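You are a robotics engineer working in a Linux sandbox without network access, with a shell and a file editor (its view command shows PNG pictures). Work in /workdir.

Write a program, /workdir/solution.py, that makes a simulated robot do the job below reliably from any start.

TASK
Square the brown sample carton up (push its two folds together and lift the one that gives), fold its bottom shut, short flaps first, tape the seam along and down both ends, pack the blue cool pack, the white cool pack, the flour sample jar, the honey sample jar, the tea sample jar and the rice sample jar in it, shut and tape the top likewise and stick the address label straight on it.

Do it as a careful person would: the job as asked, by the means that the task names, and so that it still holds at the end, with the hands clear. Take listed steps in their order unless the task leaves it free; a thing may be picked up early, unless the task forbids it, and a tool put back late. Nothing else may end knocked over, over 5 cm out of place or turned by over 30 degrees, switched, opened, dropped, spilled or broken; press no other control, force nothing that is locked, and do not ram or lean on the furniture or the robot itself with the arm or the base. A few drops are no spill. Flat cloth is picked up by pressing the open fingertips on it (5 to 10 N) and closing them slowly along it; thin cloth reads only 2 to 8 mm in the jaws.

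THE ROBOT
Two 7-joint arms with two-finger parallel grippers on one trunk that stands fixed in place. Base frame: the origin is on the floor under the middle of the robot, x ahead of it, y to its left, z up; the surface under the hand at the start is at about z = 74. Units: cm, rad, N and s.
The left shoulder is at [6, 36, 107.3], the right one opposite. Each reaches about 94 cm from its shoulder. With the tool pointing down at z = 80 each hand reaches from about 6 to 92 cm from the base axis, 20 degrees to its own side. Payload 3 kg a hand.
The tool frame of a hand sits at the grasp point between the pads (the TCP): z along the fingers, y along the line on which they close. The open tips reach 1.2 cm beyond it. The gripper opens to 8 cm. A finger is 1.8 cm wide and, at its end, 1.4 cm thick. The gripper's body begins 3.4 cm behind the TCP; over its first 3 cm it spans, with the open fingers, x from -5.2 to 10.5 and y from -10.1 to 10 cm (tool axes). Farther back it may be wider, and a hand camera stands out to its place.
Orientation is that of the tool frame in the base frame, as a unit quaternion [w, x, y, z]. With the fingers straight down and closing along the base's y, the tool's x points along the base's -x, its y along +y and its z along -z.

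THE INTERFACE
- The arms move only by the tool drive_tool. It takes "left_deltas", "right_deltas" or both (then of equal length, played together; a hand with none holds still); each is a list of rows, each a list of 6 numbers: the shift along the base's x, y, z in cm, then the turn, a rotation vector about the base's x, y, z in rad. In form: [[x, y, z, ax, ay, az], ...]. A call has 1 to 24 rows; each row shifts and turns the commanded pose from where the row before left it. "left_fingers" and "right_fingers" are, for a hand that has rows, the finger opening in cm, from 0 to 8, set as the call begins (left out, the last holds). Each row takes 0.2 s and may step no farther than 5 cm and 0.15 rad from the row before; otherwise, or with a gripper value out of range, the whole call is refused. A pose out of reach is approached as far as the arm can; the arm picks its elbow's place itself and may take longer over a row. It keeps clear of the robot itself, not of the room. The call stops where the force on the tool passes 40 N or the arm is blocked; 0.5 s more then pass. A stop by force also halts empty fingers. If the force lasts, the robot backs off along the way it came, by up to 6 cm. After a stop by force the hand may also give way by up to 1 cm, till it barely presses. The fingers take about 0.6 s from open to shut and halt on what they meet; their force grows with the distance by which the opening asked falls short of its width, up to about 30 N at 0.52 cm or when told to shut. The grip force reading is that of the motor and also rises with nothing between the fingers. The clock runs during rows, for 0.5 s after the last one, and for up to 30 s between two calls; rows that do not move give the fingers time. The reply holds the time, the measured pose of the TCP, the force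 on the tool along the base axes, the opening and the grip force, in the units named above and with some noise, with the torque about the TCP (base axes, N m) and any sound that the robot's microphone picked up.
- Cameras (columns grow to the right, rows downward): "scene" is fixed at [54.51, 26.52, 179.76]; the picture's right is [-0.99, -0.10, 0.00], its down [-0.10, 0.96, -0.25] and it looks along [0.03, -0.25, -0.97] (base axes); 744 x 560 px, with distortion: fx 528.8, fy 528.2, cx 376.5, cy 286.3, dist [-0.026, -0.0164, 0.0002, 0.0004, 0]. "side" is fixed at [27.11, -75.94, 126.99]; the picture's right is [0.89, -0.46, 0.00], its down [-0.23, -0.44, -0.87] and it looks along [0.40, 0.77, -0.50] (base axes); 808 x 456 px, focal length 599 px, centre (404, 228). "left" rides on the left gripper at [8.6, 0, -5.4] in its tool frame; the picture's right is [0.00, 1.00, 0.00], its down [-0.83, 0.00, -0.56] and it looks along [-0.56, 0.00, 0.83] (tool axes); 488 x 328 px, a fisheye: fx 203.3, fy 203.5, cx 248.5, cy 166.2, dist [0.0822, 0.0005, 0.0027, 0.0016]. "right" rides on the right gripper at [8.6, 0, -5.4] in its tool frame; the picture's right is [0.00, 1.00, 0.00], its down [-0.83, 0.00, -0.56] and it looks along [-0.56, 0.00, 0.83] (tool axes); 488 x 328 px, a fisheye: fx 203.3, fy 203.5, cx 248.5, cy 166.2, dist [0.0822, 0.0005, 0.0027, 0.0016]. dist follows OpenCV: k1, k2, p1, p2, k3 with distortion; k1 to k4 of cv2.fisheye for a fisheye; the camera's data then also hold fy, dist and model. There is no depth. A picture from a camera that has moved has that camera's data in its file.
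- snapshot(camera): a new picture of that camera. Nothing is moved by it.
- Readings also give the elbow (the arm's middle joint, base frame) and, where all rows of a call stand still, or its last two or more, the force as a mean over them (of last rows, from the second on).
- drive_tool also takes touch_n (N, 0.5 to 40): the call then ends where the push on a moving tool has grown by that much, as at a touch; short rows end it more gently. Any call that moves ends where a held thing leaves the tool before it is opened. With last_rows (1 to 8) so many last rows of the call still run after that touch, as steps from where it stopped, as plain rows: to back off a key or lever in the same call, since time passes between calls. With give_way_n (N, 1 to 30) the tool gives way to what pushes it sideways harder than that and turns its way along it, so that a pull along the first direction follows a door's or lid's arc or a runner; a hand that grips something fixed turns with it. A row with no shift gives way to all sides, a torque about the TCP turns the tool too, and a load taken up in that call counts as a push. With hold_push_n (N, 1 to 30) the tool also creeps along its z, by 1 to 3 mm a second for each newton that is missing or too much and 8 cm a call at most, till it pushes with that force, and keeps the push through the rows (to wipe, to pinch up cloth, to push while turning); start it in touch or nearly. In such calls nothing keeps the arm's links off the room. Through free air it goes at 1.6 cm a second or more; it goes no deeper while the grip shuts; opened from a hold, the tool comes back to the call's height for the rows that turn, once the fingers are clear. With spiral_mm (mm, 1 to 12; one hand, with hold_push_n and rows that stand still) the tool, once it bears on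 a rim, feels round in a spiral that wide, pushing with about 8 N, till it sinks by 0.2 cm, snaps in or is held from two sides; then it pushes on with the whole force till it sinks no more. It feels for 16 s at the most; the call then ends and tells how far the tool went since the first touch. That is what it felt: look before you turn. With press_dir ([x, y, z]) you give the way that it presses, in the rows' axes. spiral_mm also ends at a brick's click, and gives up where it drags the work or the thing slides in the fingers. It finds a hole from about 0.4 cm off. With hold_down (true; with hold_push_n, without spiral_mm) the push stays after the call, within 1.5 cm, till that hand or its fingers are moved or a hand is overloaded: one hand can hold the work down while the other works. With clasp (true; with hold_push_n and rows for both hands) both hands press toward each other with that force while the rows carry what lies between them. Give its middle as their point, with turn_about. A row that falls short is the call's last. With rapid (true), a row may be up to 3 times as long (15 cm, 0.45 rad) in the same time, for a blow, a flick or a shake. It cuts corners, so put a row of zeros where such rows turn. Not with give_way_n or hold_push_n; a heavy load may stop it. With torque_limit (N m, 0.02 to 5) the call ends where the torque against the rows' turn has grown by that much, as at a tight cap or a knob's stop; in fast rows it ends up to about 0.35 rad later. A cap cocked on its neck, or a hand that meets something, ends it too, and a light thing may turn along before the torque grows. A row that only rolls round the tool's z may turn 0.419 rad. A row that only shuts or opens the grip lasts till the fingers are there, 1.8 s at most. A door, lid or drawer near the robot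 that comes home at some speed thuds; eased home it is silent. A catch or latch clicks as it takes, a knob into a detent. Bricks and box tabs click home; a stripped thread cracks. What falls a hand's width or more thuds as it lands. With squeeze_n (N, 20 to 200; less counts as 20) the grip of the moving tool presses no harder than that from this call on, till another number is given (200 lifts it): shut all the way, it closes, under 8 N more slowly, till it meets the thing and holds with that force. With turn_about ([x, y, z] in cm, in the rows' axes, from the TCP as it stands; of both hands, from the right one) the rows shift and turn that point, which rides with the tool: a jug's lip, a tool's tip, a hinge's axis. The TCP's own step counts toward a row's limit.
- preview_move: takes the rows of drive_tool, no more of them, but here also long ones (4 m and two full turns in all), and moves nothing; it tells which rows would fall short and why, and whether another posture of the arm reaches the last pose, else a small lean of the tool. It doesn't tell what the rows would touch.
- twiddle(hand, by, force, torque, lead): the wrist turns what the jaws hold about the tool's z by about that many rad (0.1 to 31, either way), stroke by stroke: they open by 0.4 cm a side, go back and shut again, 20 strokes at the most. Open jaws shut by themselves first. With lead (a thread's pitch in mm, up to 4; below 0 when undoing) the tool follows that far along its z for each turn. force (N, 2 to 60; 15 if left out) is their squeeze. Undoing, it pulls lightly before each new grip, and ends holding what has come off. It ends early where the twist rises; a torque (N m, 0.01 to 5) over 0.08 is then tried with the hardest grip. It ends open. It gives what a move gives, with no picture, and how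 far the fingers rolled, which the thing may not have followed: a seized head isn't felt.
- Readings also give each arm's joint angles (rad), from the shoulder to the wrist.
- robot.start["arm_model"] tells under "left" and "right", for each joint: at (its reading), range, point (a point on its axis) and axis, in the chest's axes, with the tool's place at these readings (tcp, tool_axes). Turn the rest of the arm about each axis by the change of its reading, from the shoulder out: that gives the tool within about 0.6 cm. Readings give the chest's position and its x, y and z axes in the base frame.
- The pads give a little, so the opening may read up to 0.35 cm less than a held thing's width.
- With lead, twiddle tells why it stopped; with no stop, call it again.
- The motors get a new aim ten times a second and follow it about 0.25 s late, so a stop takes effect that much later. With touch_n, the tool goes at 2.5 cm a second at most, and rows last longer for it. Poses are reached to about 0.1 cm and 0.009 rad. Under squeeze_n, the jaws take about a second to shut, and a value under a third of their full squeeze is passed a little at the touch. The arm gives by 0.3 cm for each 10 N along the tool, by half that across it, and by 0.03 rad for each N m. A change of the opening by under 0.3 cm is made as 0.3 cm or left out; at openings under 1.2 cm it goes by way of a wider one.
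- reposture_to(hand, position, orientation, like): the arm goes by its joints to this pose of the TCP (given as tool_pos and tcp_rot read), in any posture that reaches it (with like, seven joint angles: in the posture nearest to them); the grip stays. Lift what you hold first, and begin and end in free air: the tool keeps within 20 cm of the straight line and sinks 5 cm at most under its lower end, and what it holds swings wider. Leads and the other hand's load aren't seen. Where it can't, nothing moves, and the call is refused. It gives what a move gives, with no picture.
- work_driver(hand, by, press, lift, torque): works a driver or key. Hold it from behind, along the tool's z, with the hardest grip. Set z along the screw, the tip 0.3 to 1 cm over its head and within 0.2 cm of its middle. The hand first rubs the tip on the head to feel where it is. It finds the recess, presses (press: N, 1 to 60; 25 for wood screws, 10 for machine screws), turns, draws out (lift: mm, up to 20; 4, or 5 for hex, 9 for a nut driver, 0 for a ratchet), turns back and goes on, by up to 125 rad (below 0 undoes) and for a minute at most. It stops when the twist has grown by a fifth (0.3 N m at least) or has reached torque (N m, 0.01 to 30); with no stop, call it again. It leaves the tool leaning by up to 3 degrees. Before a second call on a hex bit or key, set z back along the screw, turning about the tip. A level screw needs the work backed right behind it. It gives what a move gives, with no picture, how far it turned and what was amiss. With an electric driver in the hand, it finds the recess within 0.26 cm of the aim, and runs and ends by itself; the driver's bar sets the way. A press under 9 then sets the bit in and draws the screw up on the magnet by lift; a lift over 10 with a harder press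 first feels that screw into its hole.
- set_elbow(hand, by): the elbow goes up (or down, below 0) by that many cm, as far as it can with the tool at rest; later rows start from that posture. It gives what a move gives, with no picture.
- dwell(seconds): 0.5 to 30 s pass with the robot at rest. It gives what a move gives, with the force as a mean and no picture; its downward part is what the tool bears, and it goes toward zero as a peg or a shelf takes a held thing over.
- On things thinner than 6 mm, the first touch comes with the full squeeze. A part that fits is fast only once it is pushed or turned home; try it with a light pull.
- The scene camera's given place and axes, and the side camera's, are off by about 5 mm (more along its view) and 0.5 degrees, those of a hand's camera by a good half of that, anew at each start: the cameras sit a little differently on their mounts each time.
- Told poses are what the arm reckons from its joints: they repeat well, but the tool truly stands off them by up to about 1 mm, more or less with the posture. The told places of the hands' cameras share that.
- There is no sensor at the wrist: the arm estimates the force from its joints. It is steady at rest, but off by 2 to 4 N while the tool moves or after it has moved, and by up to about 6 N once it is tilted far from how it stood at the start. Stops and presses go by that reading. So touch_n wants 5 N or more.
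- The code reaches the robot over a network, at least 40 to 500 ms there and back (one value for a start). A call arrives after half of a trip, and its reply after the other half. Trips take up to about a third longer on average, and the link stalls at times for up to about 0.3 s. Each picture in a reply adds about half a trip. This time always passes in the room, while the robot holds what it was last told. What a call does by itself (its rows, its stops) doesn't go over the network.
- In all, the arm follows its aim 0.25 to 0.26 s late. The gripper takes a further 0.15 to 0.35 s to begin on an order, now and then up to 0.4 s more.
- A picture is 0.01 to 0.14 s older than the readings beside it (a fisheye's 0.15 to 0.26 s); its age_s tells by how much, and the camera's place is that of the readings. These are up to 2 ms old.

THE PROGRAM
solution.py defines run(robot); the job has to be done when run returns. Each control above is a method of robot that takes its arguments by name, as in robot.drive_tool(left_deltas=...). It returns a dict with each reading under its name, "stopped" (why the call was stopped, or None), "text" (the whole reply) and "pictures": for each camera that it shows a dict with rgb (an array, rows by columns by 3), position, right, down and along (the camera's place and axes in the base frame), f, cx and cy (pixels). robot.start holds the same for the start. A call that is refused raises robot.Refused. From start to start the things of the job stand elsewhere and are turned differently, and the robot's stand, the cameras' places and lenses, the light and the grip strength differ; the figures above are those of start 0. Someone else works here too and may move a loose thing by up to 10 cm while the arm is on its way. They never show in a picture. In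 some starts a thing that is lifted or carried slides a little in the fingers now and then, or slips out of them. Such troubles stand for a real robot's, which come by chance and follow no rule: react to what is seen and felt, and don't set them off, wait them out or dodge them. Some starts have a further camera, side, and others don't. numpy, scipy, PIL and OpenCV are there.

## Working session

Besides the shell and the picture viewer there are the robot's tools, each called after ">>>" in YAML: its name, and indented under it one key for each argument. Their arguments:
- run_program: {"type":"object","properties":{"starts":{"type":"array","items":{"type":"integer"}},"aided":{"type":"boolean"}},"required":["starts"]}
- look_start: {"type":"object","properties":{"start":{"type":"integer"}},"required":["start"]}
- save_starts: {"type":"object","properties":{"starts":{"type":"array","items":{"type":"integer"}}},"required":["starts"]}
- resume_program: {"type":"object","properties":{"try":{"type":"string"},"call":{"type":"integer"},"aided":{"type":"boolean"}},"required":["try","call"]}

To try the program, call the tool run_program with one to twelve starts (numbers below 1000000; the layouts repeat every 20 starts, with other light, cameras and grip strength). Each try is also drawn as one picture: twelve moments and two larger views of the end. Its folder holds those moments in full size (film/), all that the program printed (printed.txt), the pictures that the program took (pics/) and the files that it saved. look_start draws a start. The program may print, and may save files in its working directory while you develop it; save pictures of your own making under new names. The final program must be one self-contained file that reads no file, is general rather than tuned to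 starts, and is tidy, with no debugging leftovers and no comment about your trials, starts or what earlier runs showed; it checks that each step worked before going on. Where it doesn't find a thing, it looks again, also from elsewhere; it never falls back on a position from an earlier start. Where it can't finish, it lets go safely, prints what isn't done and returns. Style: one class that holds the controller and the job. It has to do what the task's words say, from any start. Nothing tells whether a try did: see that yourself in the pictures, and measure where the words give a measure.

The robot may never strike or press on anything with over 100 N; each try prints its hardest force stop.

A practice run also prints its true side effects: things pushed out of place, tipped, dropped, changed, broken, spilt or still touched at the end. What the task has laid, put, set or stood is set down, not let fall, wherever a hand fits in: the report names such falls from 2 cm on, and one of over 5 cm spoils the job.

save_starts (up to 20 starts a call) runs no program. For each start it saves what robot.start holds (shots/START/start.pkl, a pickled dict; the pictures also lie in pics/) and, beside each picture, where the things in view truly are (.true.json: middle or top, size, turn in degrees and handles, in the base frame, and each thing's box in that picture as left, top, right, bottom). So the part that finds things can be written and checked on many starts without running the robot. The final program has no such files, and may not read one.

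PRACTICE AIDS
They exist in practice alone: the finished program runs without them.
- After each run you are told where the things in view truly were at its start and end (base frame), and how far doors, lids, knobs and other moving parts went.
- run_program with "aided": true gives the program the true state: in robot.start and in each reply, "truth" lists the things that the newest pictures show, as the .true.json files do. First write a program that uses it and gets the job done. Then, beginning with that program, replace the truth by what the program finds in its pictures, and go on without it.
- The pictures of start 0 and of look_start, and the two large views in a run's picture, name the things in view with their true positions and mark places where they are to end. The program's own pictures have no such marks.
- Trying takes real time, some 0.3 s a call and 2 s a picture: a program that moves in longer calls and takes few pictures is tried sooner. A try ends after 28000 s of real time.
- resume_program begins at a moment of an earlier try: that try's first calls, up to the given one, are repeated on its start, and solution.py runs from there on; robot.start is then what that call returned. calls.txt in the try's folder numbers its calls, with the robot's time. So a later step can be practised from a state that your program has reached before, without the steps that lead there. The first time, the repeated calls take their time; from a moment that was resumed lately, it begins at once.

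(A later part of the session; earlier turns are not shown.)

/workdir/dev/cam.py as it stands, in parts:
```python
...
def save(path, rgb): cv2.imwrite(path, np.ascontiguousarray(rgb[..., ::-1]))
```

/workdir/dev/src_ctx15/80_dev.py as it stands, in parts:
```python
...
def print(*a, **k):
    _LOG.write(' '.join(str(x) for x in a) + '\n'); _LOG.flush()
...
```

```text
truly, at the start (base frame, cm): brown sample carton middle [52.1, -3.8, 74.2], turned -106.0 degrees; blue cool pack middle [36.4, 37.3, 75.2], turned -161.0 degrees; brown sample carton inside top [47.8, -2.6, 82.8], turned -106.0 degrees; white cool pack middle [48.1, 31.8, 75.2], turned 47.0 degrees; flour sample jar middle [45.3, 15.9, 76.0], turned 37.0 degrees; honey sample jar middle [35.3, 14.3, 76.0], turned 147.0 degrees; tea sample jar middle [54.0, 20.6, 76.0], turned 178.0 degrees; rice sample jar middle [35.6, 24.7, 76.0], turned 118.0 degrees; address label middle [63.4, 23.7, 81.5], turned -68.0 degrees; brown sample carton left top flap middle [61.7, -2.9, 74.9], turned to 0.0 degrees (shut 90.0, open 0.0); brown sample carton front top flap middle [61.1, -6.4, 74.2], turned to 0.0 degrees (shut 90.0, open 0.0); brown sample carton left wall middle [53.1, -0.4, 74.9], turned to 2.0 degrees (shut 90.0, open 0.0); leaflet middle [91.0, -10.8, 87.3], turned -78.0 degrees; brown sample carton back top flap middle [56.5, -22.7, 75.2], turned to 0.0 degrees (shut 90.0, open 0.0); brown sample carton left bottom flap middle [44.4, 2.0, 74.9], turned to 0.0 degrees (shut 90.0, open 0.0); brown sample carton back wall middle [47.5, -20.1, 75.2], turned to 178.0 degrees (shut 90.0, open 0.0)
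truly, at the end (base frame, cm): brown sample carton middle [54.1, -11.0, 79.2], turned 20.0 degrees; blue cool pack middle [67.1, -19.5, 75.9], turned -167.0 degrees; brown sample carton inside top [57.2, -19.1, 74.8], turned 20.0 degrees; white cool pack middle [49.7, -25.0, 75.9], turned 20.0 degrees; flour sample jar middle [65.0, -12.1, 76.8], turned -24.0 degrees; honey sample jar middle [60.3, -13.6, 76.8], turned 83.0 degrees; tea sample jar middle [54.6, -15.9, 76.4], turned 91.0 degrees; rice sample jar middle [57.8, -21.5, 76.4], turned 49.0 degrees; address label middle [55.7, -15.1, 84.5], turned -70.0 degrees; red tape gun middle [49.4, -48.3, 76.9], turned 1.0 degrees; brown sample carton left top flap middle [49.9, -21.8, 83.9], turned to 89.9 degrees (shut 90.0, open 0.0); label feeder middle [65.8, 24.6, 77.7], turned -68.0 degrees; brown sample carton back top flap middle [59.0, -23.1, 84.3], turned to 89.8 degrees (shut 90.0, open 0.0); brown sample carton back wall middle [60.6, -27.2, 79.2], turned to 91.4 degrees (shut 90.0, open 0.0); brown sample carton left wall middle [45.9, -23.4, 79.2], turned to 88.6 degrees (shut 90.0, open 0.0); brown sample carton front top flap middle [55.6, -15.1, 84.3], turned to 90.1 degrees (shut 90.0, open 0.0)
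truly, parts that move: brown sample carton left top flap turns from 90 (shut) to 0 (open) degrees: 0 at the start, -1.5 to 116.7 on the way, 89.9 at the end; brown sample carton front top flap turns from 90 (shut) to 0 (open) degrees: 0 at the start, -0.8 to 90.3 on the way, 90.1 at the end; brown sample carton left wall turns from 90 (shut) to 0 (open) degrees: 2 at the start, 2 to 132.5 on the way, 88.6 at the end; brown sample carton back top flap turns from 90 (shut) to 0 (open) degrees: 0 at the start, -6.6 to 90.3 on the way, 89.8 at the end; brown sample carton left bottom flap turns from 90 (shut) to 0 (open) degrees: 0 at the start, 0 to 146 on the way, 89.7 at the end; brown sample carton back wall turns from 90 (shut) to 0 (open) degrees: 178 at the start, 47.5 to 178 on the way, 91.4 at the end; brown sample carton right top flap turns from 90 (shut) to 0 (open) degrees: -0 at the start, -1.5 to 115 on the way, 89.9 at the end; brown sample carton right wall turns from 90 (shut) to 0 (open) degrees: 2 at the start, 2 to 132.5 on the way, 88.6 at the end
Mishap: the honey sample jar has slipped
The carton is packed, taped and labelled.

start 194: the program ran to its end; ended at 1247 s after 612 calls; force stops 0; side effects: none; picture: runs/080_start194/film.png
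truly, at the start (base frame, cm): brown sample carton middle [57.4, -4.8, 74.2], turned -75.0 degrees; blue cool pack middle [37.0, 25.8, 75.2], turned 110.0 degrees; brown sample carton inside top [53.1, -5.9, 82.8], turned -75.0 degrees; white cool pack middle [58.1, 35.1, 75.2], turned 52.0 degrees; flour sample jar middle [35.1, 7.3, 76.0], turned -38.0 degrees; honey sample jar middle [51.8, 24.7, 76.0], turned 35.0 degrees; tea sample jar middle [45.0, 16.7, 76.0], turned -22.0 degrees; rice sample jar middle [42.4, 39.9, 76.0], turned -35.0 degrees; address label middle [67.6, 21.3, 81.5], turned -121.0 degrees; brown sample carton left bottom flap middle [47.8, -3.7, 74.9], turned to 0.0 degrees (shut 90.0, open 0.0); brown sample carton front bottom flap middle [48.3, -7.2, 74.2], turned to 0.0 degrees (shut 90.0, open 0.0); brown sample carton left wall middle [56.5, -1.4, 74.9], turned to 2.0 degrees (shut 90.0, open 0.0); brown sample carton left top flap middle [65.2, 0.9, 74.9], turned to 0.0 degrees (shut 90.0, open 0.0); brown sample carton front top flap middle [66.5, -2.4, 74.2], turned to 0.0 degrees (shut 90.0, open 0.0); brown sample carton back bottom flap middle [52.7, -23.6, 75.2], turned to 0.0 degrees (shut 90.0, open 0.0); brown sample carton back wall middle [61.8, -21.2, 75.2], turned to 178.0 degrees (shut 90.0, open 0.0)
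truly, at the end (base frame, cm): brown sample carton middle [54.2, -11.1, 79.2], turned 20.0 degrees; blue cool pack middle [67.4, -19.2, 75.9], turned 19.0 degrees; brown sample carton inside top [57.2, -19.3, 74.8], turned 20.0 degrees; white cool pack middle [49.8, -25.3, 75.9], turned 21.0 degrees; flour sample jar middle [64.8, -11.9, 76.8], turned -110.0 degrees; honey sample jar middle [60.3, -13.5, 76.8], turned -38.0 degrees; tea sample jar middle [54.6, -15.9, 76.4], turned -94.0 degrees; rice sample jar middle [58.0, -21.3, 76.4], turned -105.0 degrees; address label middle [55.6, -15.3, 84.5], turned -70.0 degrees; red tape gun middle [54.6, -45.4, 76.9], turned -1.0 degrees; brown sample carton left top flap middle [49.9, -21.9, 83.9], turned to 89.8 degrees (shut 90.0, open 0.0); brown sample carton back top flap middle [59.0, -23.2, 84.3], turned to 89.8 degrees (shut 90.0, open 0.0); brown sample carton back wall middle [60.5, -27.3, 79.2], turned to 91.1 degrees (shut 90.0, open 0.0); brown sample carton left wall middle [45.9, -23.5, 79.2], turned to 88.9 degrees (shut 90.0, open 0.0); label feeder middle [69.8, 19.9, 77.7], turned -121.0 degrees; brown sample carton front top flap middle [55.7, -15.2, 84.3], turned to 90.1 degrees (shut 90.0, open 0.0)
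truly, parts that move: brown sample carton left bottom flap turns from 90 (shut) to 0 (open) degrees: 0 at the start, 0 to 144.2 on the way, 89.7 at the end; brown sample carton front bottom flap turns from 90 (shut) to 0 (open) degrees: 0 at the start, 0 to 90.3 on the way, 90 at the end; brown sample carton left wall turns from 90 (shut) to 0 (open) degrees: 2 at the start, 2 to 133.3 on the way, 88.9 at the end; brown sample carton left top flap turns from 90 (shut) to 0 (open) degrees: 0 at the start, -1.5 to 116.1 on the way, 89.8 at the end; brown sample carton front top flap turns from 90 (shut) to 0 (open) degrees: 0 at the start, -0.5 to 90.3 on the way, 90.1 at the end; brown sample carton back bottom flap turns from 90 (shut) to 0 (open) degrees: 0 at the start, 0 to 90.3 on the way, 90 at the end; brown sample carton back wall turns from 90 (shut) to 0 (open) degrees: 178 at the start, 46.7 to 178 on the way, 91.1 at the end; brown sample carton right bottom flap turns from 90 (shut) to 0 (open) degrees: -0 at the start, -0 to 146.8 on the way, 89.7 at the end
The carton is packed, taped and labelled.

start 195: the program ran to its end; ended at 1238 s after 645 calls; force stops 0; side effects: none; picture: runs/080_start195/film.png
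truly, at the start (base frame, cm): brown sample carton middle [59.0, -7.8, 74.2], turned -66.0 degrees; blue cool pack middle [56.3, 13.4, 75.2], turned 92.0 degrees; brown sample carton inside top [54.9, -9.6, 82.8], turned -66.0 degrees; white cool pack middle [76.9, 39.1, 75.2], turned 73.0 degrees; flour sample jar middle [61.5, 34.0, 76.0], turned -92.0 degrees; honey sample jar middle [52.6, 30.7, 76.0], turned -69.0 degrees; tea sample jar middle [53.1, 42.2, 76.0], turned 6.0 degrees; rice sample jar middle [61.4, 26.5, 76.0], turned -107.0 degrees; address label middle [73.7, 20.3, 81.5], turned -68.0 degrees; brown sample carton left bottom flap middle [49.4, -8.3, 74.9], turned to 0.0 degrees (shut 90.0, open 0.0); brown sample carton front bottom flap middle [50.5, -11.7, 74.2], turned to 0.0 degrees (shut 90.0, open 0.0); brown sample carton left wall middle [57.6, -4.6, 74.9], turned to 2.0 degrees (shut 90.0, open 0.0); brown sample carton left top flap middle [65.7, -0.9, 74.9], turned to 0.0 degrees (shut 90.0, open 0.0); brown sample carton front top flap middle [67.5, -3.9, 74.2], turned to 0.0 degrees (shut 90.0, open 0.0); brown sample carton back bottom flap middle [57.5, -27.1, 75.2], turned to 0.0 degrees (shut 90.0, open 0.0); brown sample carton back wall middle [66.0, -23.2, 75.2], turned to 178.0 degrees (shut 90.0, open 0.0)
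truly, at the end (base frame, cm): brown sample carton middle [55.3, -12.0, 79.2], turned 20.0 degrees; blue cool pack middle [68.2, -20.7, 75.9], turned 11.0 degrees; brown sample carton inside top [58.3, -20.2, 74.8], turned 20.0 degrees; white cool pack middle [50.9, -26.0, 75.9], turned 21.0 degrees; flour sample jar middle [66.0, -13.0, 76.8], turned 160.0 degrees; honey sample jar middle [61.4, -14.4, 76.8], turned -135.0 degrees; tea sample jar middle [55.7, -16.7, 76.4], turned -72.0 degrees; rice sample jar middle [59.3, -22.4, 76.4], turned -10.0 degrees; address label middle [56.8, -16.0, 84.5], turned -69.0 degrees; brown sample carton left top flap middle [51.1, -22.8, 83.9], turned to 89.8 degrees (shut 90.0, open 0.0); brown sample carton back top flap middle [60.2, -24.1, 84.3], turned to 89.8 degrees (shut 90.0, open 0.0); brown sample carton left wall middle [47.1, -24.4, 79.2], turned to 88.6 degrees (shut 90.0, open 0.0); brown sample carton back wall middle [61.7, -28.2, 79.2], turned to 91.4 degrees (shut 90.0, open 0.0); brown sample carton front top flap middle [56.8, -16.1, 84.3], turned to 90.1 degrees (shut 90.0, open 0.0); label feeder middle [76.1, 21.3, 77.7], turned -68.0 degrees; brown sample carton left bottom flap middle [51.1, -22.8, 74.5], turned to 89.7 degrees (shut 90.0, open 0.0)
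truly, parts that move: brown sample carton left bottom flap turns from 90 (shut) to 0 (open) degrees: 0 at the start, 0 to 144.8 on the way, 89.7 at the end; brown sample carton front bottom flap turns from 90 (shut) to 0 (open) degrees: 0 at the start, 0 to 90.3 on the way, 90 at the end; brown sample carton left wall turns from 90 (shut) to 0 (open) degrees: 2 at the start, 2 to 128.6 on the way, 88.6 at the end; brown sample carton left top flap turns from 90 (shut) to 0 (open) degrees: 0 at the start, -1.5 to 116.9 on the way, 89.8 at the end; brown sample carton front top flap turns from 90 (shut) to 0 (open) degrees: 0 at the start, -0.5 to 90.3 on the way, 90.1 at the end; brown sample carton back bottom flap turns from 90 (shut) to 0 (open) degrees: 0 at the start, -0.3 to 90.3 on the way, 90 at the end; brown sample carton back wall turns from 90 (shut) to 0 (open) degrees: 178 at the start, 47.4 to 178 on the way, 91.4 at the end; brown sample carton right bottom flap turns from 90 (shut) to 0 (open) degrees: -0 at the start, -0 to 147 on the way, 89.7 at the end
Mishap: the tape gun has slipped
The carton is packed, taped and labelled.
```

```bash
cd /workdir; cmp solution.py dev/final_c.py && cmp solution.py runs/080_start195/solution.py && echo same; for s in 184 185 186 187 188 189 190 191 192 193 194 195; do echo "== $s: $(cat runs/080_start$s/printed.txt | tr '\n' '|')"; done; ls runs/080_start185 runs/080_start185/film; ls runs/080_start185/pics | grep png | tr '\n' ' '
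```

```text
same
== 184: Mishap: the flour sample jar has slipped|Mishap: the rice sample jar has slipped|The carton is packed, taped and labelled.|
== 185: Mishap: the blue cool pack has slipped|The carton is packed, taped and labelled.|
== 186: The carton is packed, taped and labelled.|
== 187: The carton is packed, taped and labelled.|
== 188: The carton is packed, taped and labelled.|
== 189: The carton is packed, taped and labelled.|
== 190: The carton is packed, taped and labelled.|
== 191: The carton is packed, taped and labelled.|
== 192: The carton is packed, taped and labelled.|
== 193: Mishap: the honey sample jar has slipped|The carton is packed, taped and labelled.|
== 194: The carton is packed, taped and labelled.|
== 195: Mishap: the tape gun has slipped|The carton is packed, taped and labelled.|
runs/080_start185:
calls.txt
film
film.png
pics
printed.txt
solution.py

runs/080_start185/film:
00_0s.png
01_38s.png
02_86s.png
03_124s.png
04_194s.png
05_314s.png
06_437s.png
07_674s.png
08_792s.png
09_929s.png
10_1143s.png
11_1316s.png
000_left.png 000_right.png 000_scene.png 000_side.png 006_left.png 007_right.png 009_left.png 010_right.png 017_left.png 022_left.png 028_right.png 033_right.png 045_right.png 050_right.png 066_right.png 129_right.png 132_right.png 149_right.png 152_right.png 178_right.png 183_right.png 198_right.png 212_right.png 232_right.png 260_right.png 267_right.png 270_right.png 301_right.png 305_right.png 309_left.png 312_left.png 333_right.png 337_right.png 341_left.png 355_left.png 358_left.png 361_left.png 394_left.png 397_left.png 422_left.png 425_left.png 449_left.png 452_left.png 474_left.png 477_left.png 496_left.png 499_left.png 518_left.png 564_right.png 568_right.png 582_right.png 596_right.png 614_right.png 639_right.png 645_right.png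 649_right.png 654_left.png 658_left.png 662_left.png 674_left.png 698_right.png 701_right.png 725_right.png 728_right.png 
```

View /workdir/runs/080_start185/film.png

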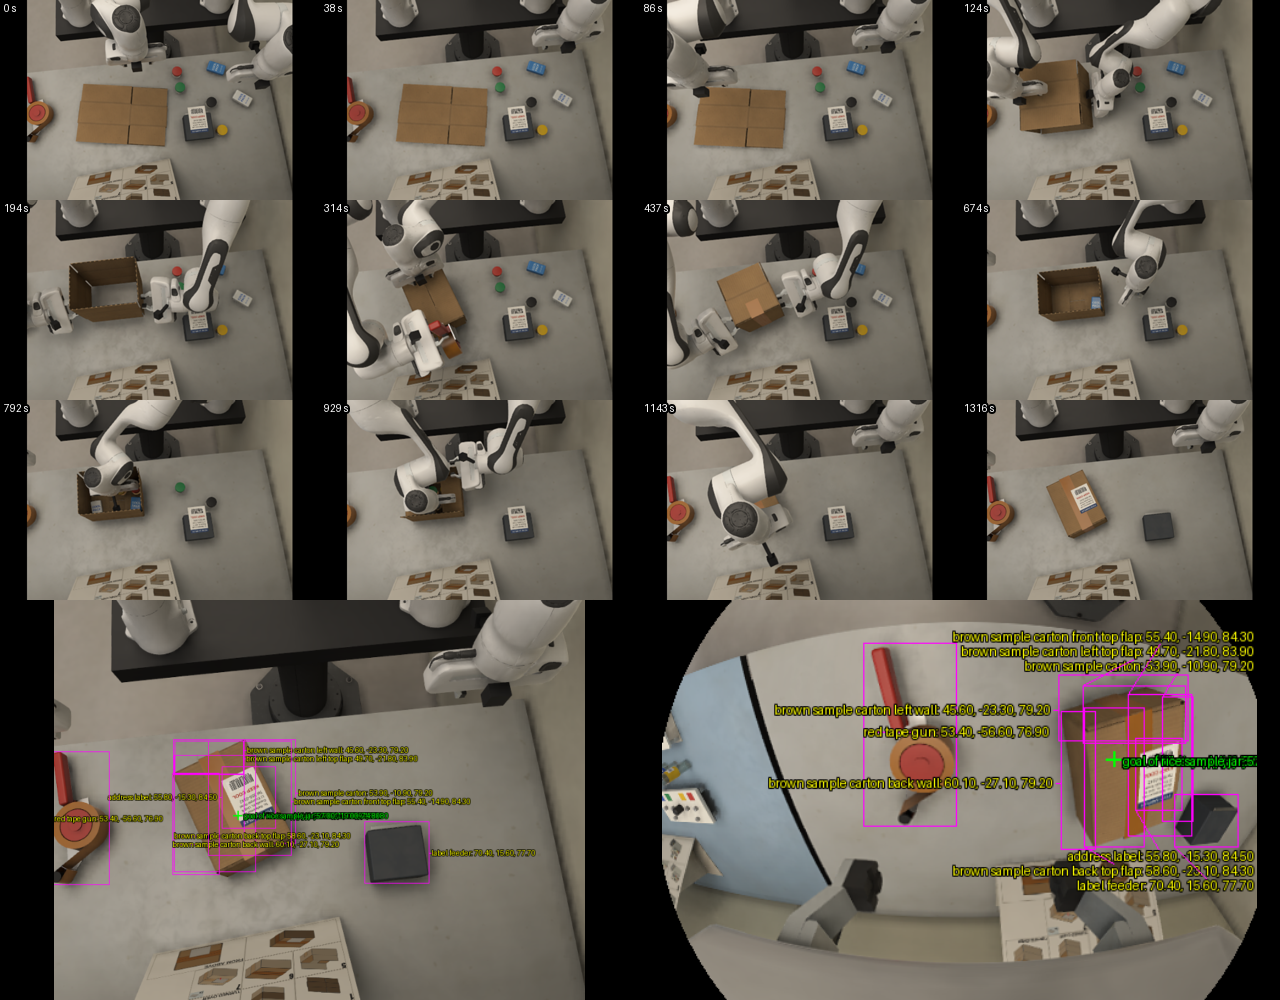

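```bash
cd /workdir; cat dev/src/60_job.py; cat > dev/sheet.py <<'EOF'
import glob, json, numpy as np
from PIL import Image, ImageDraw
rows = []
for s in range(184, 196):
    d = f'/workdir/runs/080_start{s}'
    pics = sorted(glob.glob(d + '/pics/*_left.png'))
    inside = []
    for p in pics:
        j = json.load(open(p[:-4] + '.json'))
        pos = j.get('position') or j.get('pos')
        if pos and pos[1] < -5 and pos[2] > 110:
            inside.append(p)
    rows.append((s, inside))
sheet = Image.new('RGB', (4 * 400, 3 * 320))
for k, (s, inside) in enumerate(rows):
    print(s, [p.split('/')[-1][:3] for p in inside])
    im = Image.open(inside[-1]).convert('RGB').crop((144, 10, 344, 170)).resize((400, 320), Image.LANCZOS)
    ImageDraw.Draw(im).text((4, 4), f'{s} {inside[-1].split("/")[-1]}', fill=(255, 255, 0))
    sheet.paste(im, (k % 4 * 400, k // 4 * 320))
sheet.save('/workdir/v/inside.png')
sheet = Image.new('RGB', (4 * 400, 3 * 340))
for k, s in enumerate(range(184, 196)):
    im = Image.open(sorted(glob.glob(f'/workdir/runs/080_start{s}/film/*.png'))[-1]).convert('RGB')
    w, h = im.size
    im = im.crop((0, int(.2 * h), int(.7 * w), int(.99 * h))).resize((400, 340), Image.LANCZOS)
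    ImageDraw.Draw(im).text((4, 4), str(s), fill=(255, 255, 0))
    sheet.paste(im, (k % 4 * 400, k // 4 * 340))
sheet.save('/workdir/v/ends.png')
EOF
python3 dev/sheet.py
```

```text
    # ------------------------------------------------------------------ the job

    def attempt(self, step, *args):
        """Does a step. After a mishap the hands let go, the carton is looked at and the step is begun anew."""
        mishaps = []
        for _ in range(6):
            try:
                if mishaps:
                    self.let_go()
                    if self.shape:
                        self.check_carton()
                return step(*args)
            except Trouble as trouble:
                print('Mishap:', trouble)
                mishaps.append(trouble)
        raise Stuck(mishaps[-1])

    def steps(self):
        """The steps of the job in their order, each with its name."""
        return [
            ('find the things', self.survey),
            ('make room', lambda: self.lay_gun(self.gun_park)),
            ('square the carton up', self.square_up),
            ('stand it on its top', self.stand_up),
            ('check that it stands square', self.check_carton),
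            ('fold the bottom shut', self.shut_bottom),
            ('tape the bottom', lambda: self.tape(self.gun_park)),
            ('turn the carton upright', self.turn_upright),
            ('set it ready for packing', self.ready_to_pack),
            *[('pack the ' + spot[0], lambda spot=spot: self.stow(*spot)) for spot in PACKING],
            ('fold the top shut', self.shut_top),
            ('tape the top', lambda: self.tape(self.gun_home)),
            ('lay the label on', self.lay_label),
            ('press the label on straight', self.rub_label),
        ]

    def give_up(self):
        """Lets go, and puts the tape gun back if there is room for it."""
        with suppress(Stuck):
            self.attempt(self.let_go)
            if self.gun_home is not None and np.linalg.norm((self.places['tape gun'] - self.gun_home)[:2]) > 2:
                if self.room(placed(GUN, self.gun_home), self.obstacles(but='tape gun')) > 1:
                    self.attempt(self.lay_gun, self.gun_home)
                    self.attempt(self.retire, 'right')

    def run(self):
        """Does the steps one by one, and tells what is left if one of them cannot be done."""
        steps = self.steps()
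        try:
            while steps:
                self.attempt(steps[0][1])
                del steps[0]
            print('The carton is packed, taped and labelled.')
        except Exception as reason:  # whatever ends the job, the hands have to let go
            self.give_up()
            print(f'Given up, since {reason}. Not done:', '; '.join(name for name, _ in steps))
184 ['312', '340', '379', '411', '425', '463', '489', '510', '562']
185 ['309', '341', '355', '394', '422', '449', '474', '496', '518']
186 ['307', '335', '379', '407', '432', '454', '476']
187 ['302', '330', '358', '385', '410', '432', '454']
188 ['314', '342', '379', '407', '432', '454', '476']
189 ['319', '347', '375', '403', '428', '450', '472']
190 ['330', '374', '402', '429', '466', '488', '510']
191 ['309', '337', '384', '411', '436', '458', '480']
192 ['311', '339', '386', '413', '438', '460', '482']
193 ['313', '341', '369', '396', '473', '495', '517']
194 ['301', '328', '356', '384', '409', '431', '453']
195 ['324', '363', '391', '420', '446', '468', '490']
```

View /workdir/v/inside.png

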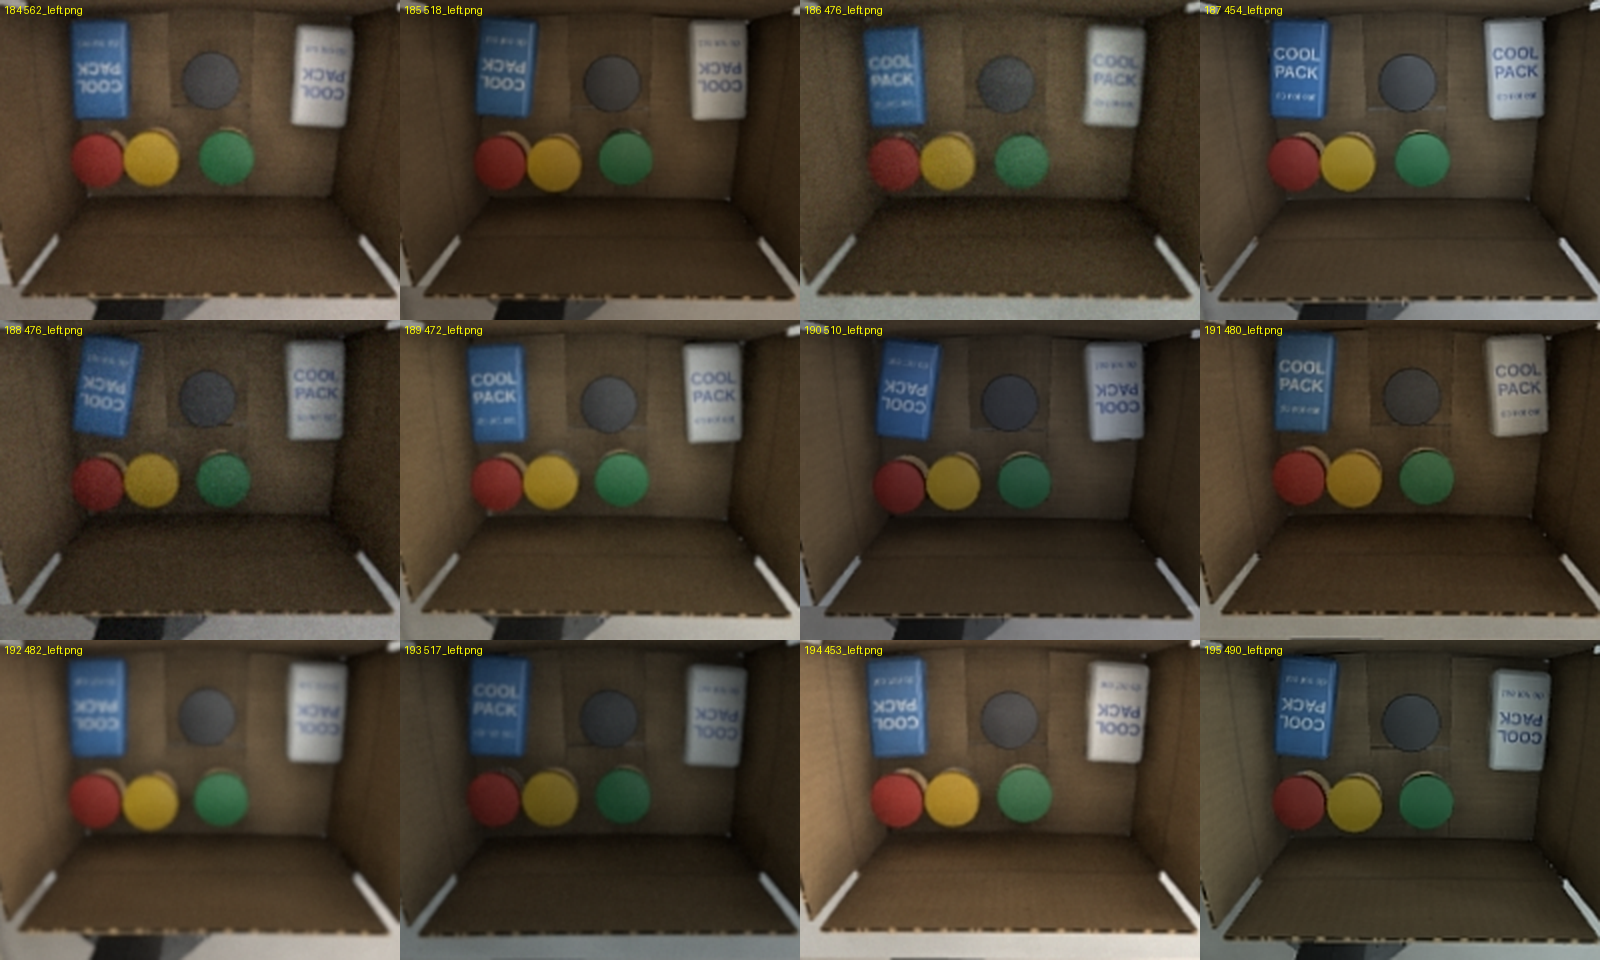

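View /workdir/v/ends.png

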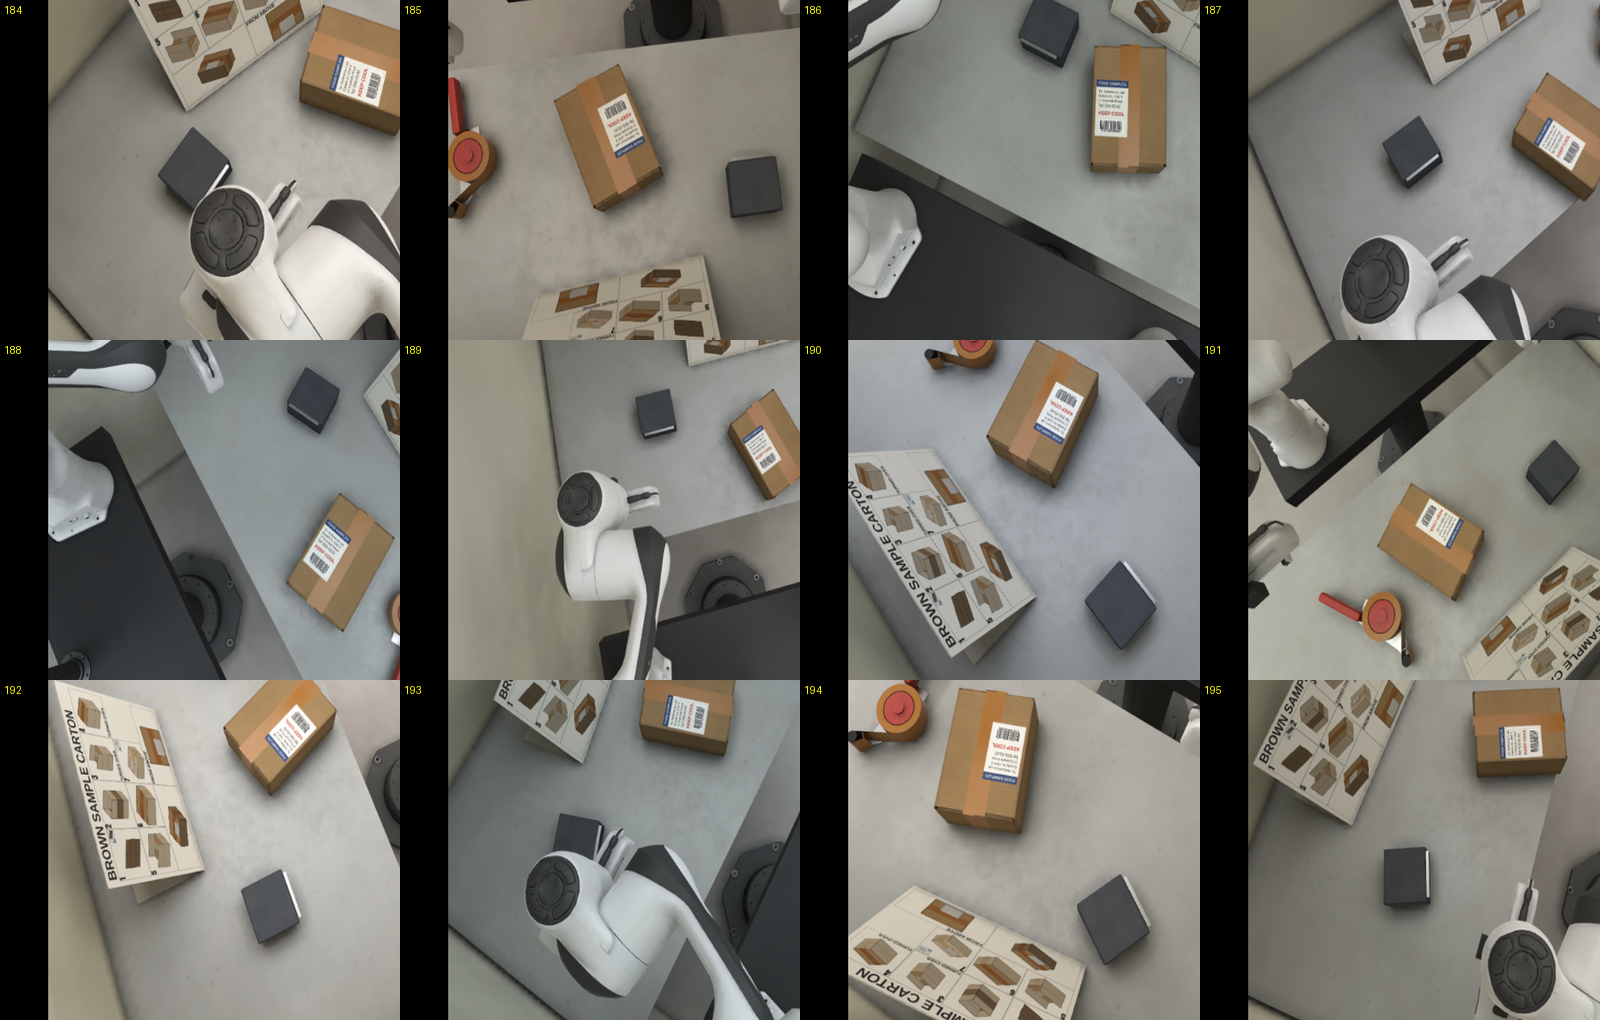

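```bash
cd /workdir; cat > dev/tails.py <<'EOF'
import glob
from PIL import Image, ImageDraw
for name, index in (('tails_end', None), ('tails_bottom', 6)):
    sheet = Image.new('RGB', (4 * 400, 3 * 330))
    for k, s in enumerate(range(184, 196)):
        d = f'/workdir/runs/080_start{s}'
        if index is None:
            p = sorted(glob.glob(d + '/pics/*_right.png'))[-2]
            im = Image.open(p).convert('RGB').crop((124, 20, 364, 218))
        else:
            p = sorted(glob.glob(d + '/film/*.png'))[index]
            im = Image.open(p).convert('RGB')
        im = im.resize((400, 330), Image.LANCZOS)
        ImageDraw.Draw(im).text((4, 4), f'{s} {p.split("/")[-1]}', fill=(255, 255, 0))
        sheet.paste(im, (k % 4 * 400, k // 4 * 330))
    sheet.save(f'/workdir/v/{name}.png')
EOF
python3 dev/tails.py; grep -n "def roll_on" -A125 solution.py
```

```text
1094:    def roll_on(self, along, height, pitch, way, reach, rest):
1095-        """Rolls to a place and pushes on from there till more tape is heard to take hold. Tells how far it pushed.
1096-
1097-        The gun gives in the fingers at little more than the push that the tape needs, and the push then fades.
1098-        """
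1099-        start, axes = self.gun_at(along, height, pitch)
1100-        rips = self.heard.count('rip')
1101-        for gone in np.arange(0, reach, .2):
1102-            self.go('right', (start + gone * way, axes), (None, None), (None, None), step=.4, turn=.06)
1103-            if self.heard.count('rip') > rips or (rest - self.force('right')) @ way > 8:
1104-                break
1105-        return gone
1106-
1107-    def hover(self, *spots):
1108-        """Takes the roller through places off the carton. Gives the force that is then read."""
1109-        self.go('right', *[self.gun_at(*spot) for spot in spots], (None, None), (None, None), step=.6, turn=.06)
1110-        return self.force('right')
1111-
1112-    def check_hold(self, stretch):
1113-        """The tape is heard as it takes hold, except where some lies already."""
1114-        if 'rip' in self.heard:
1115-            self.taped.add(stretch)
1116-        if stretch not in self.taped:
1117-            raise Trouble(f'the tape has not taken hold on the {stretch}')
1118-
1119-    def tape_seam(self):
1120-        """Rolls the tape up the far end, along the seam and down the near end, and cuts it there."""
1121-        self.retire('right')
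1122-        self.take_gun()
1123-        self.go('right', self.gun_beside(0), self.gun_beside(90), step=2, turn=.1)
1124-        self.hold_seam()
1125-        p, axes = self.gun_at(6, 4, 86)
1126-        self.go('right', (p - 18 * self.across, axes), self.gun_at(END + 4, 4, 86), step=3, turn=.1)
1127-        if not self.gauge_gun(slack=1.3):
1128-            raise Trouble('the tape gun has turned in the fingers')
1129-        self.tape_far_end()
1130-        self.gauge_gun()
1131-        self.tape_top()
1132-        self.gauge_gun()
1133-        self.tape_near_end()
1134-        self.shift('right', -18 * self.across + 6 * self.along)
1135-        self.shift('left', 3 * Z, step=1.5)
1136-
1137-    def tape_far_end(self):
1138-        """Presses the tape's free end on the far wall and rolls up to the edge."""
1139-        self.go('right', self.gun_at(END + 4, 4, 86), self.gun_at(END + 3.5, -4.5, 86), step=3, turn=.1)
1140-        rest = self.hover((END + 2.4, -4.5, 86))
1141-        self.heard = ''
1142-        wall = along = END + 2.2 - self.roll_on(END + 2.2, -4.5, 86, -self.along, 2.3, rest)
1143-        for height in (-2.7, -1):
1144-            along -= self.roll_on(along - .1, height, 86, -self.along, .7, rest) + .1
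1145-        self.hover((along, -.4, 86), (wall - .2, .9, 86), (wall - .4, 1.8, 86))
1146-        self.check_hold('far end')
1147-
1148-    def tape_top(self):
1149-        """Rolls along the seam, with the handle sinking on the way."""
1150-        rest = self.hover((END - .6, 1.7, 86))
1151-        self.heard = ''
1152-        top = 1.25 - self.roll_on(END - .6, 1.5, 86, -Z, 1.7, rest)
1153-        self.go('right', self.gun_at(END - .6, top, 86), self.gun_at(END - 3, top, 88), self.gun_at(END - 7.6, top, 88),
1154-                step=.6)
1155-        self.check_hold('top')
1156-        self.hold_side()
1157-        self.gun_reach += top - .87
1158-        self.go('right', *[self.gun_at(*spot) for spot in ((0, .75, 70), (-6, .55, 52), (-END + .2, .4, 40))],
1159-                step=1, turn=.06)
1160-        self.hover((-END - 1.5, .4, 40), (-END - 2.7, .3, 40))
1161-
1162-    def tape_near_end(self):
1163-        """Rolls down the near wall and tips the gun till its blade cuts.
1164-
1165-        The lower the handle, the harder the roller can push; but near the robot the handle has to stay up.
1166-        """
1167-        pitch, along = np.interp(self.middle[0], [48.5, 55.5, 57], [38, 32, 25]), -END - 1.8
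1168-        rest = self.hover((-END - 2.7, -1, pitch), (-END - 2, -1, pitch))
1169-        for height, handle, reach in ((-1, pitch, 2.1), (-2.8, pitch, .9), (-4.6, 40, .7)):
1170-            along += self.roll_on(along, height, handle, self.along, reach, rest)
1171-        for pitch in range(44, 63, 3):
1172-            self.heard = ''
1173-            self.go('right', self.gun_at(along, -4.6, pitch), turn=.04)
1174-            if 'snap' in self.heard:
1175-                break
1176-        else:
1177-            raise Trouble('the tape was not cut')
1178-        self.go('right', self.gun_at(-END - 4, -4.4, pitch), self.gun_at(-END - 4.4, 5, 70), step=1.5, turn=.08)
1179-
1180-    def hold_side(self):
1181-        """The tape now holds the flaps; the left hand makes way for the gun and holds the carton by its edge."""
1182-        axes = leaning(self.across, 12, self.across)
1183-
1184-        def holder(along, across, height):
1185-            return self.at(along, across, self.level + height) - axes @ vec(.9, 0, 1.2), axes
1186-
1187-        self.shift('left', 2 * Z, step=.7)
1188-        self.go('left', (self.aim['left'][0] + 6 * self.across, None), holder(-7, 11, 2), holder(0, 8.3, 2),
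1189-                holder(0, 8.3, .5), (None, None), width=8, step=3)
1190-        if not self.press('left', -Z, 15, 2.2):
1191-            raise Trouble('the carton is not under the left hand')
1192-
1193-    def bare_stretches(self, pictures):
1194-        """The stretches of the seam that show no tape, which is redder than card, from before and from behind."""
1195-        along, across = np.meshgrid(np.arange(-1, 1, .2), np.arange(-7, 7, .2))
1196-        bare = []
1197-        for picture, end, name in zip(pictures, (-1, 1), ('near', 'far')):
1198-            for run in (1.5, 4.5, 7.5, 10.5, END + 1.7, END + 3):
1199-                points = (self.at(0, 0, self.level) + end * np.minimum(run + along, END)[..., None] * self.along
1200-                          + across[..., None] * self.across - np.maximum(run + along - END, 0)[..., None] * Z)
1201-                rgb = self.colours(picture, points)
1202-                redness = (rgb[..., 0] - rgb[..., 1]) / rgb.sum(axis=2)
1203-                ratio = np.median(redness[np.abs(across) < 1.2]) / np.median(redness[np.abs(across) > 4])
1204-                if not ratio > 1.13:
1205-                    bare.append(f'the {name} ' + ('end' if run > END else 'half'))
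1206-        return sorted(set(bare))
1207-
1208-    def tape(self, gun_place):
1209-        """Tapes the shut face and lays the gun down; again, if the strip then shows a gap."""
1210-        self.taped, self.shape = set(), (END, SIDE, self.level)
1211-        for _ in range(3):
1212-            self.attempt(self.tape_seam)
1213-            self.attempt(self.lay_gun, gun_place)
1214-            bare = self.bare_stretches(self.attempt(self.check_carton))
1215-            if not bare:
1216-                return
1217-        raise Stuck('no tape is seen on ' + ' and '.join(bare))
1218-
1219-    # ------------------------------------------------------------------ packing
```

View /workdir/runs/080_start195/film.png

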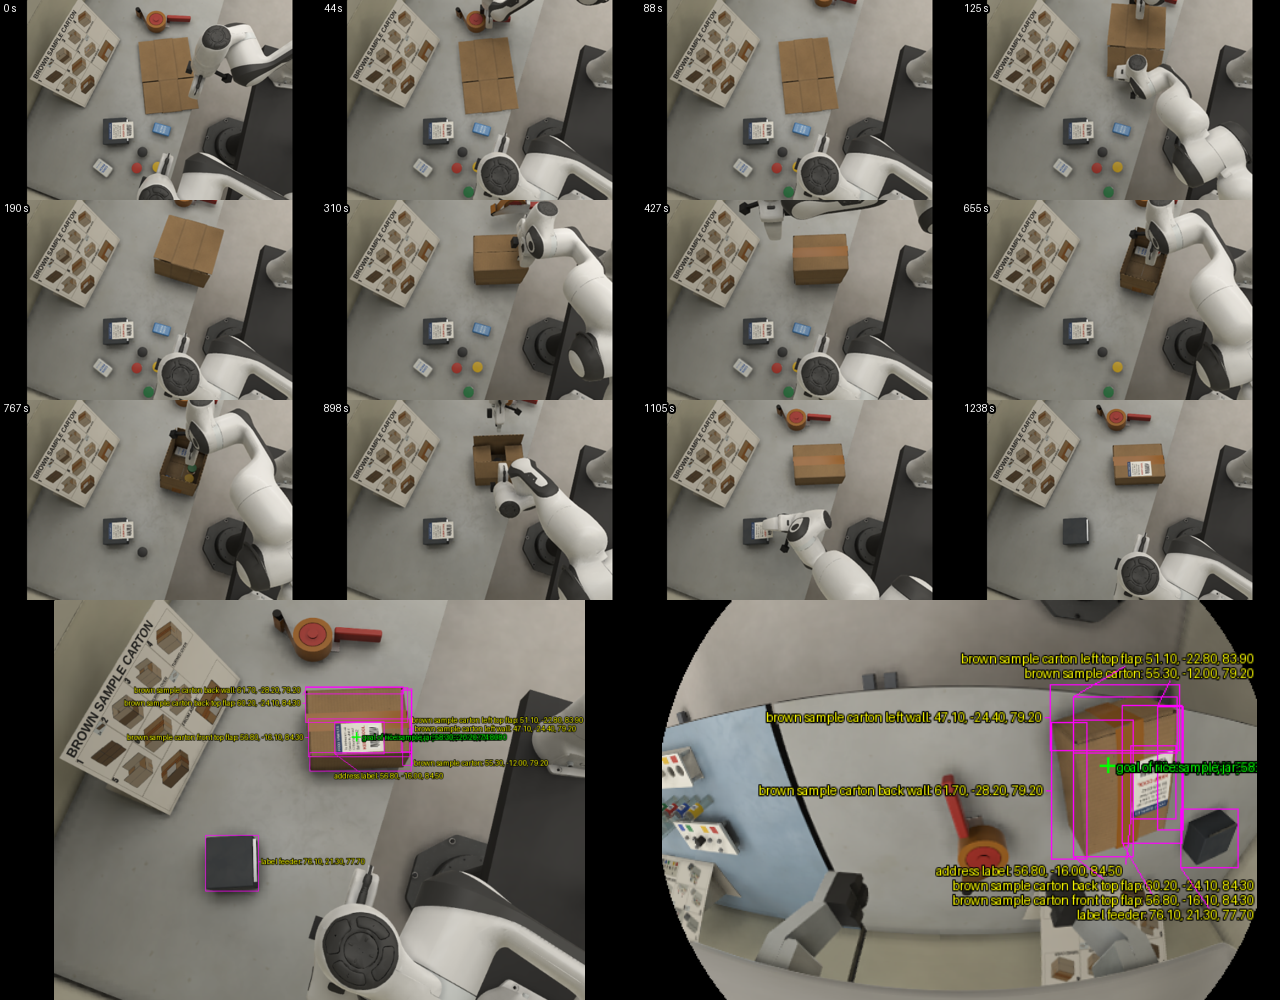

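```bash
cd /workdir; cat > dev/tails.py <<'EOF'
import glob
from PIL import Image, ImageDraw
sheet = Image.new('RGB', (6 * 280, 4 * 280))
for k, s in enumerate(range(184, 196)):
    pics = sorted(glob.glob(f'/workdir/runs/080_start{s}/pics/*_right.png'))[-2:]
    for j, p in enumerate(pics):
        im = Image.open(p).convert('RGB').crop((139, 20, 359, 240)).resize((280, 280), Image.LANCZOS)
        ImageDraw.Draw(im).text((4, 4), f'{s} {p.split("/")[-1]}', fill=(255, 255, 0))
        sheet.paste(im, (k % 6 * 280, (k // 6 * 2 + j) * 280))
sheet.save('/workdir/v/tails_end.png')
EOF
python3 dev/tails.py; grep -n -i "start [0-9]\|trial\|earlier run\|debug\|TODO" solution.py; grep -n "^import\|^from\|^class\|^def " solution.py; cmp solution.py runs/080_start184/solution.py && echo unchanged
```

```text
2:from contextlib import suppress
4:import cv2
5:import numpy as np
6:from scipy import ndimage, optimize, stats
7:from scipy.spatial.transform import Rotation
29:def vec(*values):
33:def unit(v):
37:def sin(deg):
41:def cos(deg):
45:def rot(axis, deg):
49:def heading(deg):
53:def bearing(v):
57:def frame(z, x):
64:def leaning(side, deg, camera):
69:def block(x, y, low, high):
74:def drum(radius, low, high):
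78:def placed(points, pose):
106:class Trouble(Exception):
110:class Stuck(Exception):
114:class Packer:
1626:def run(robot):
unchanged
```

View /workdir/v/tails_end.png

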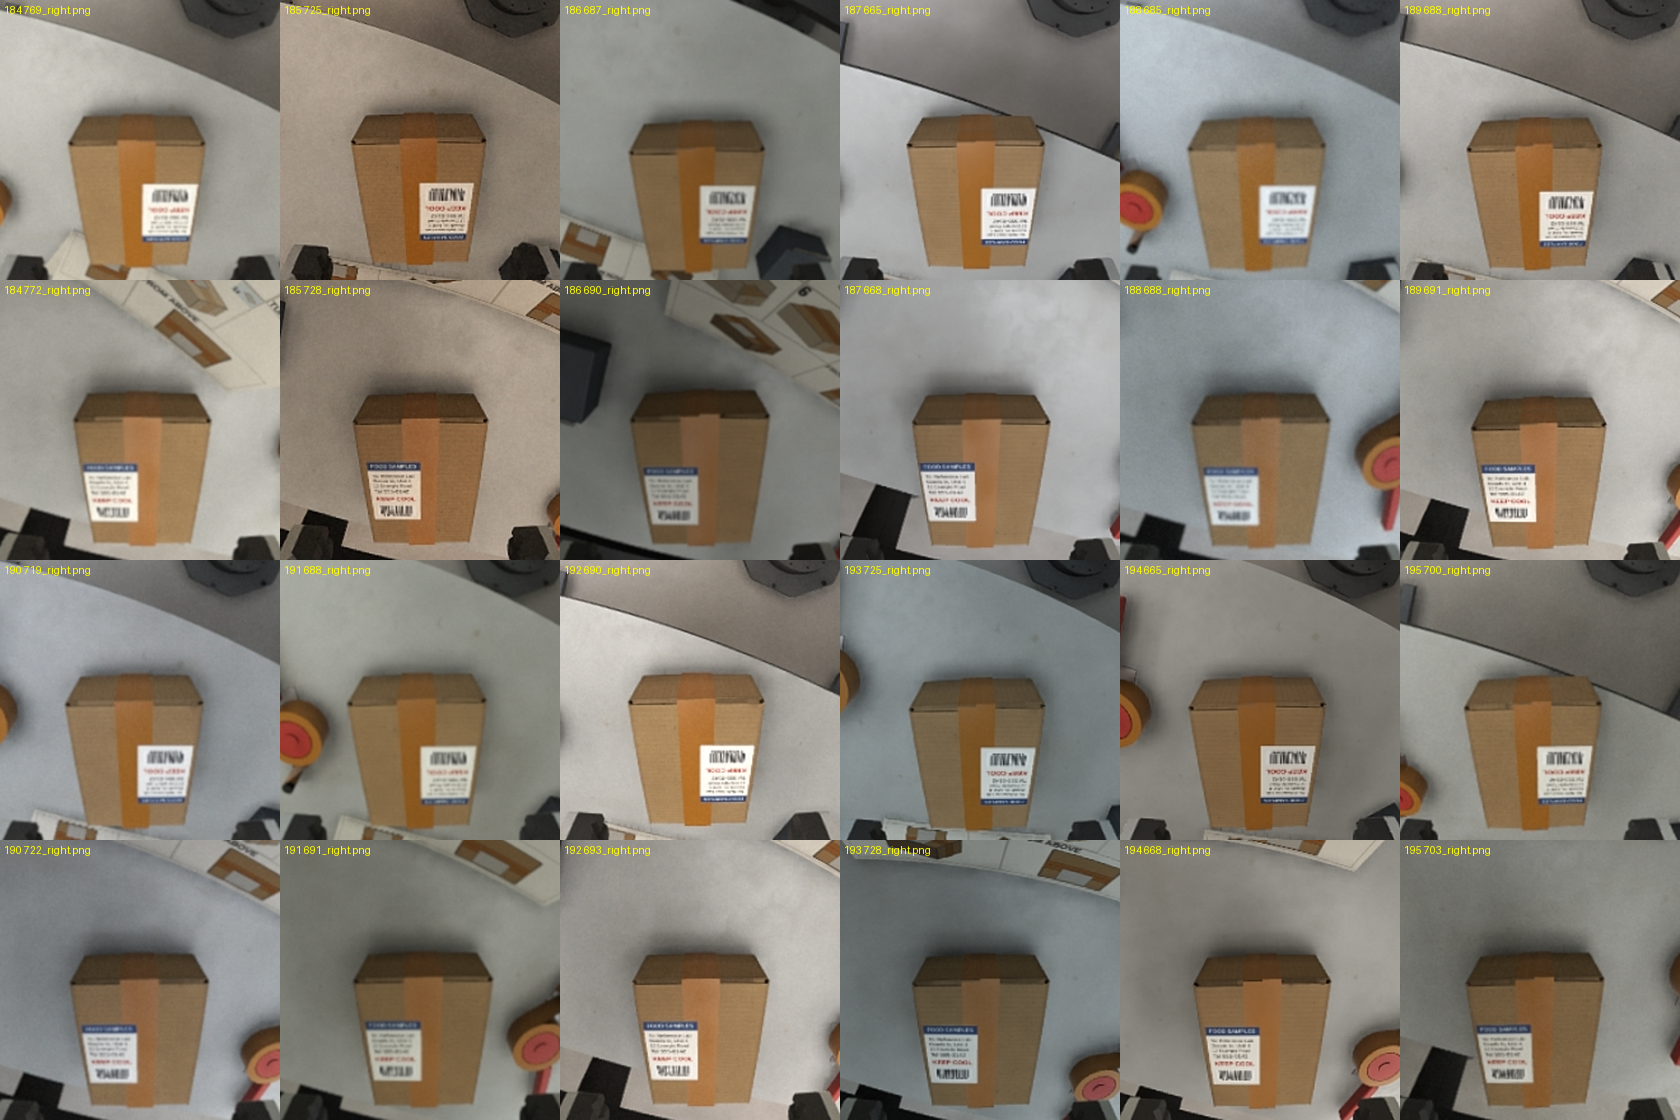

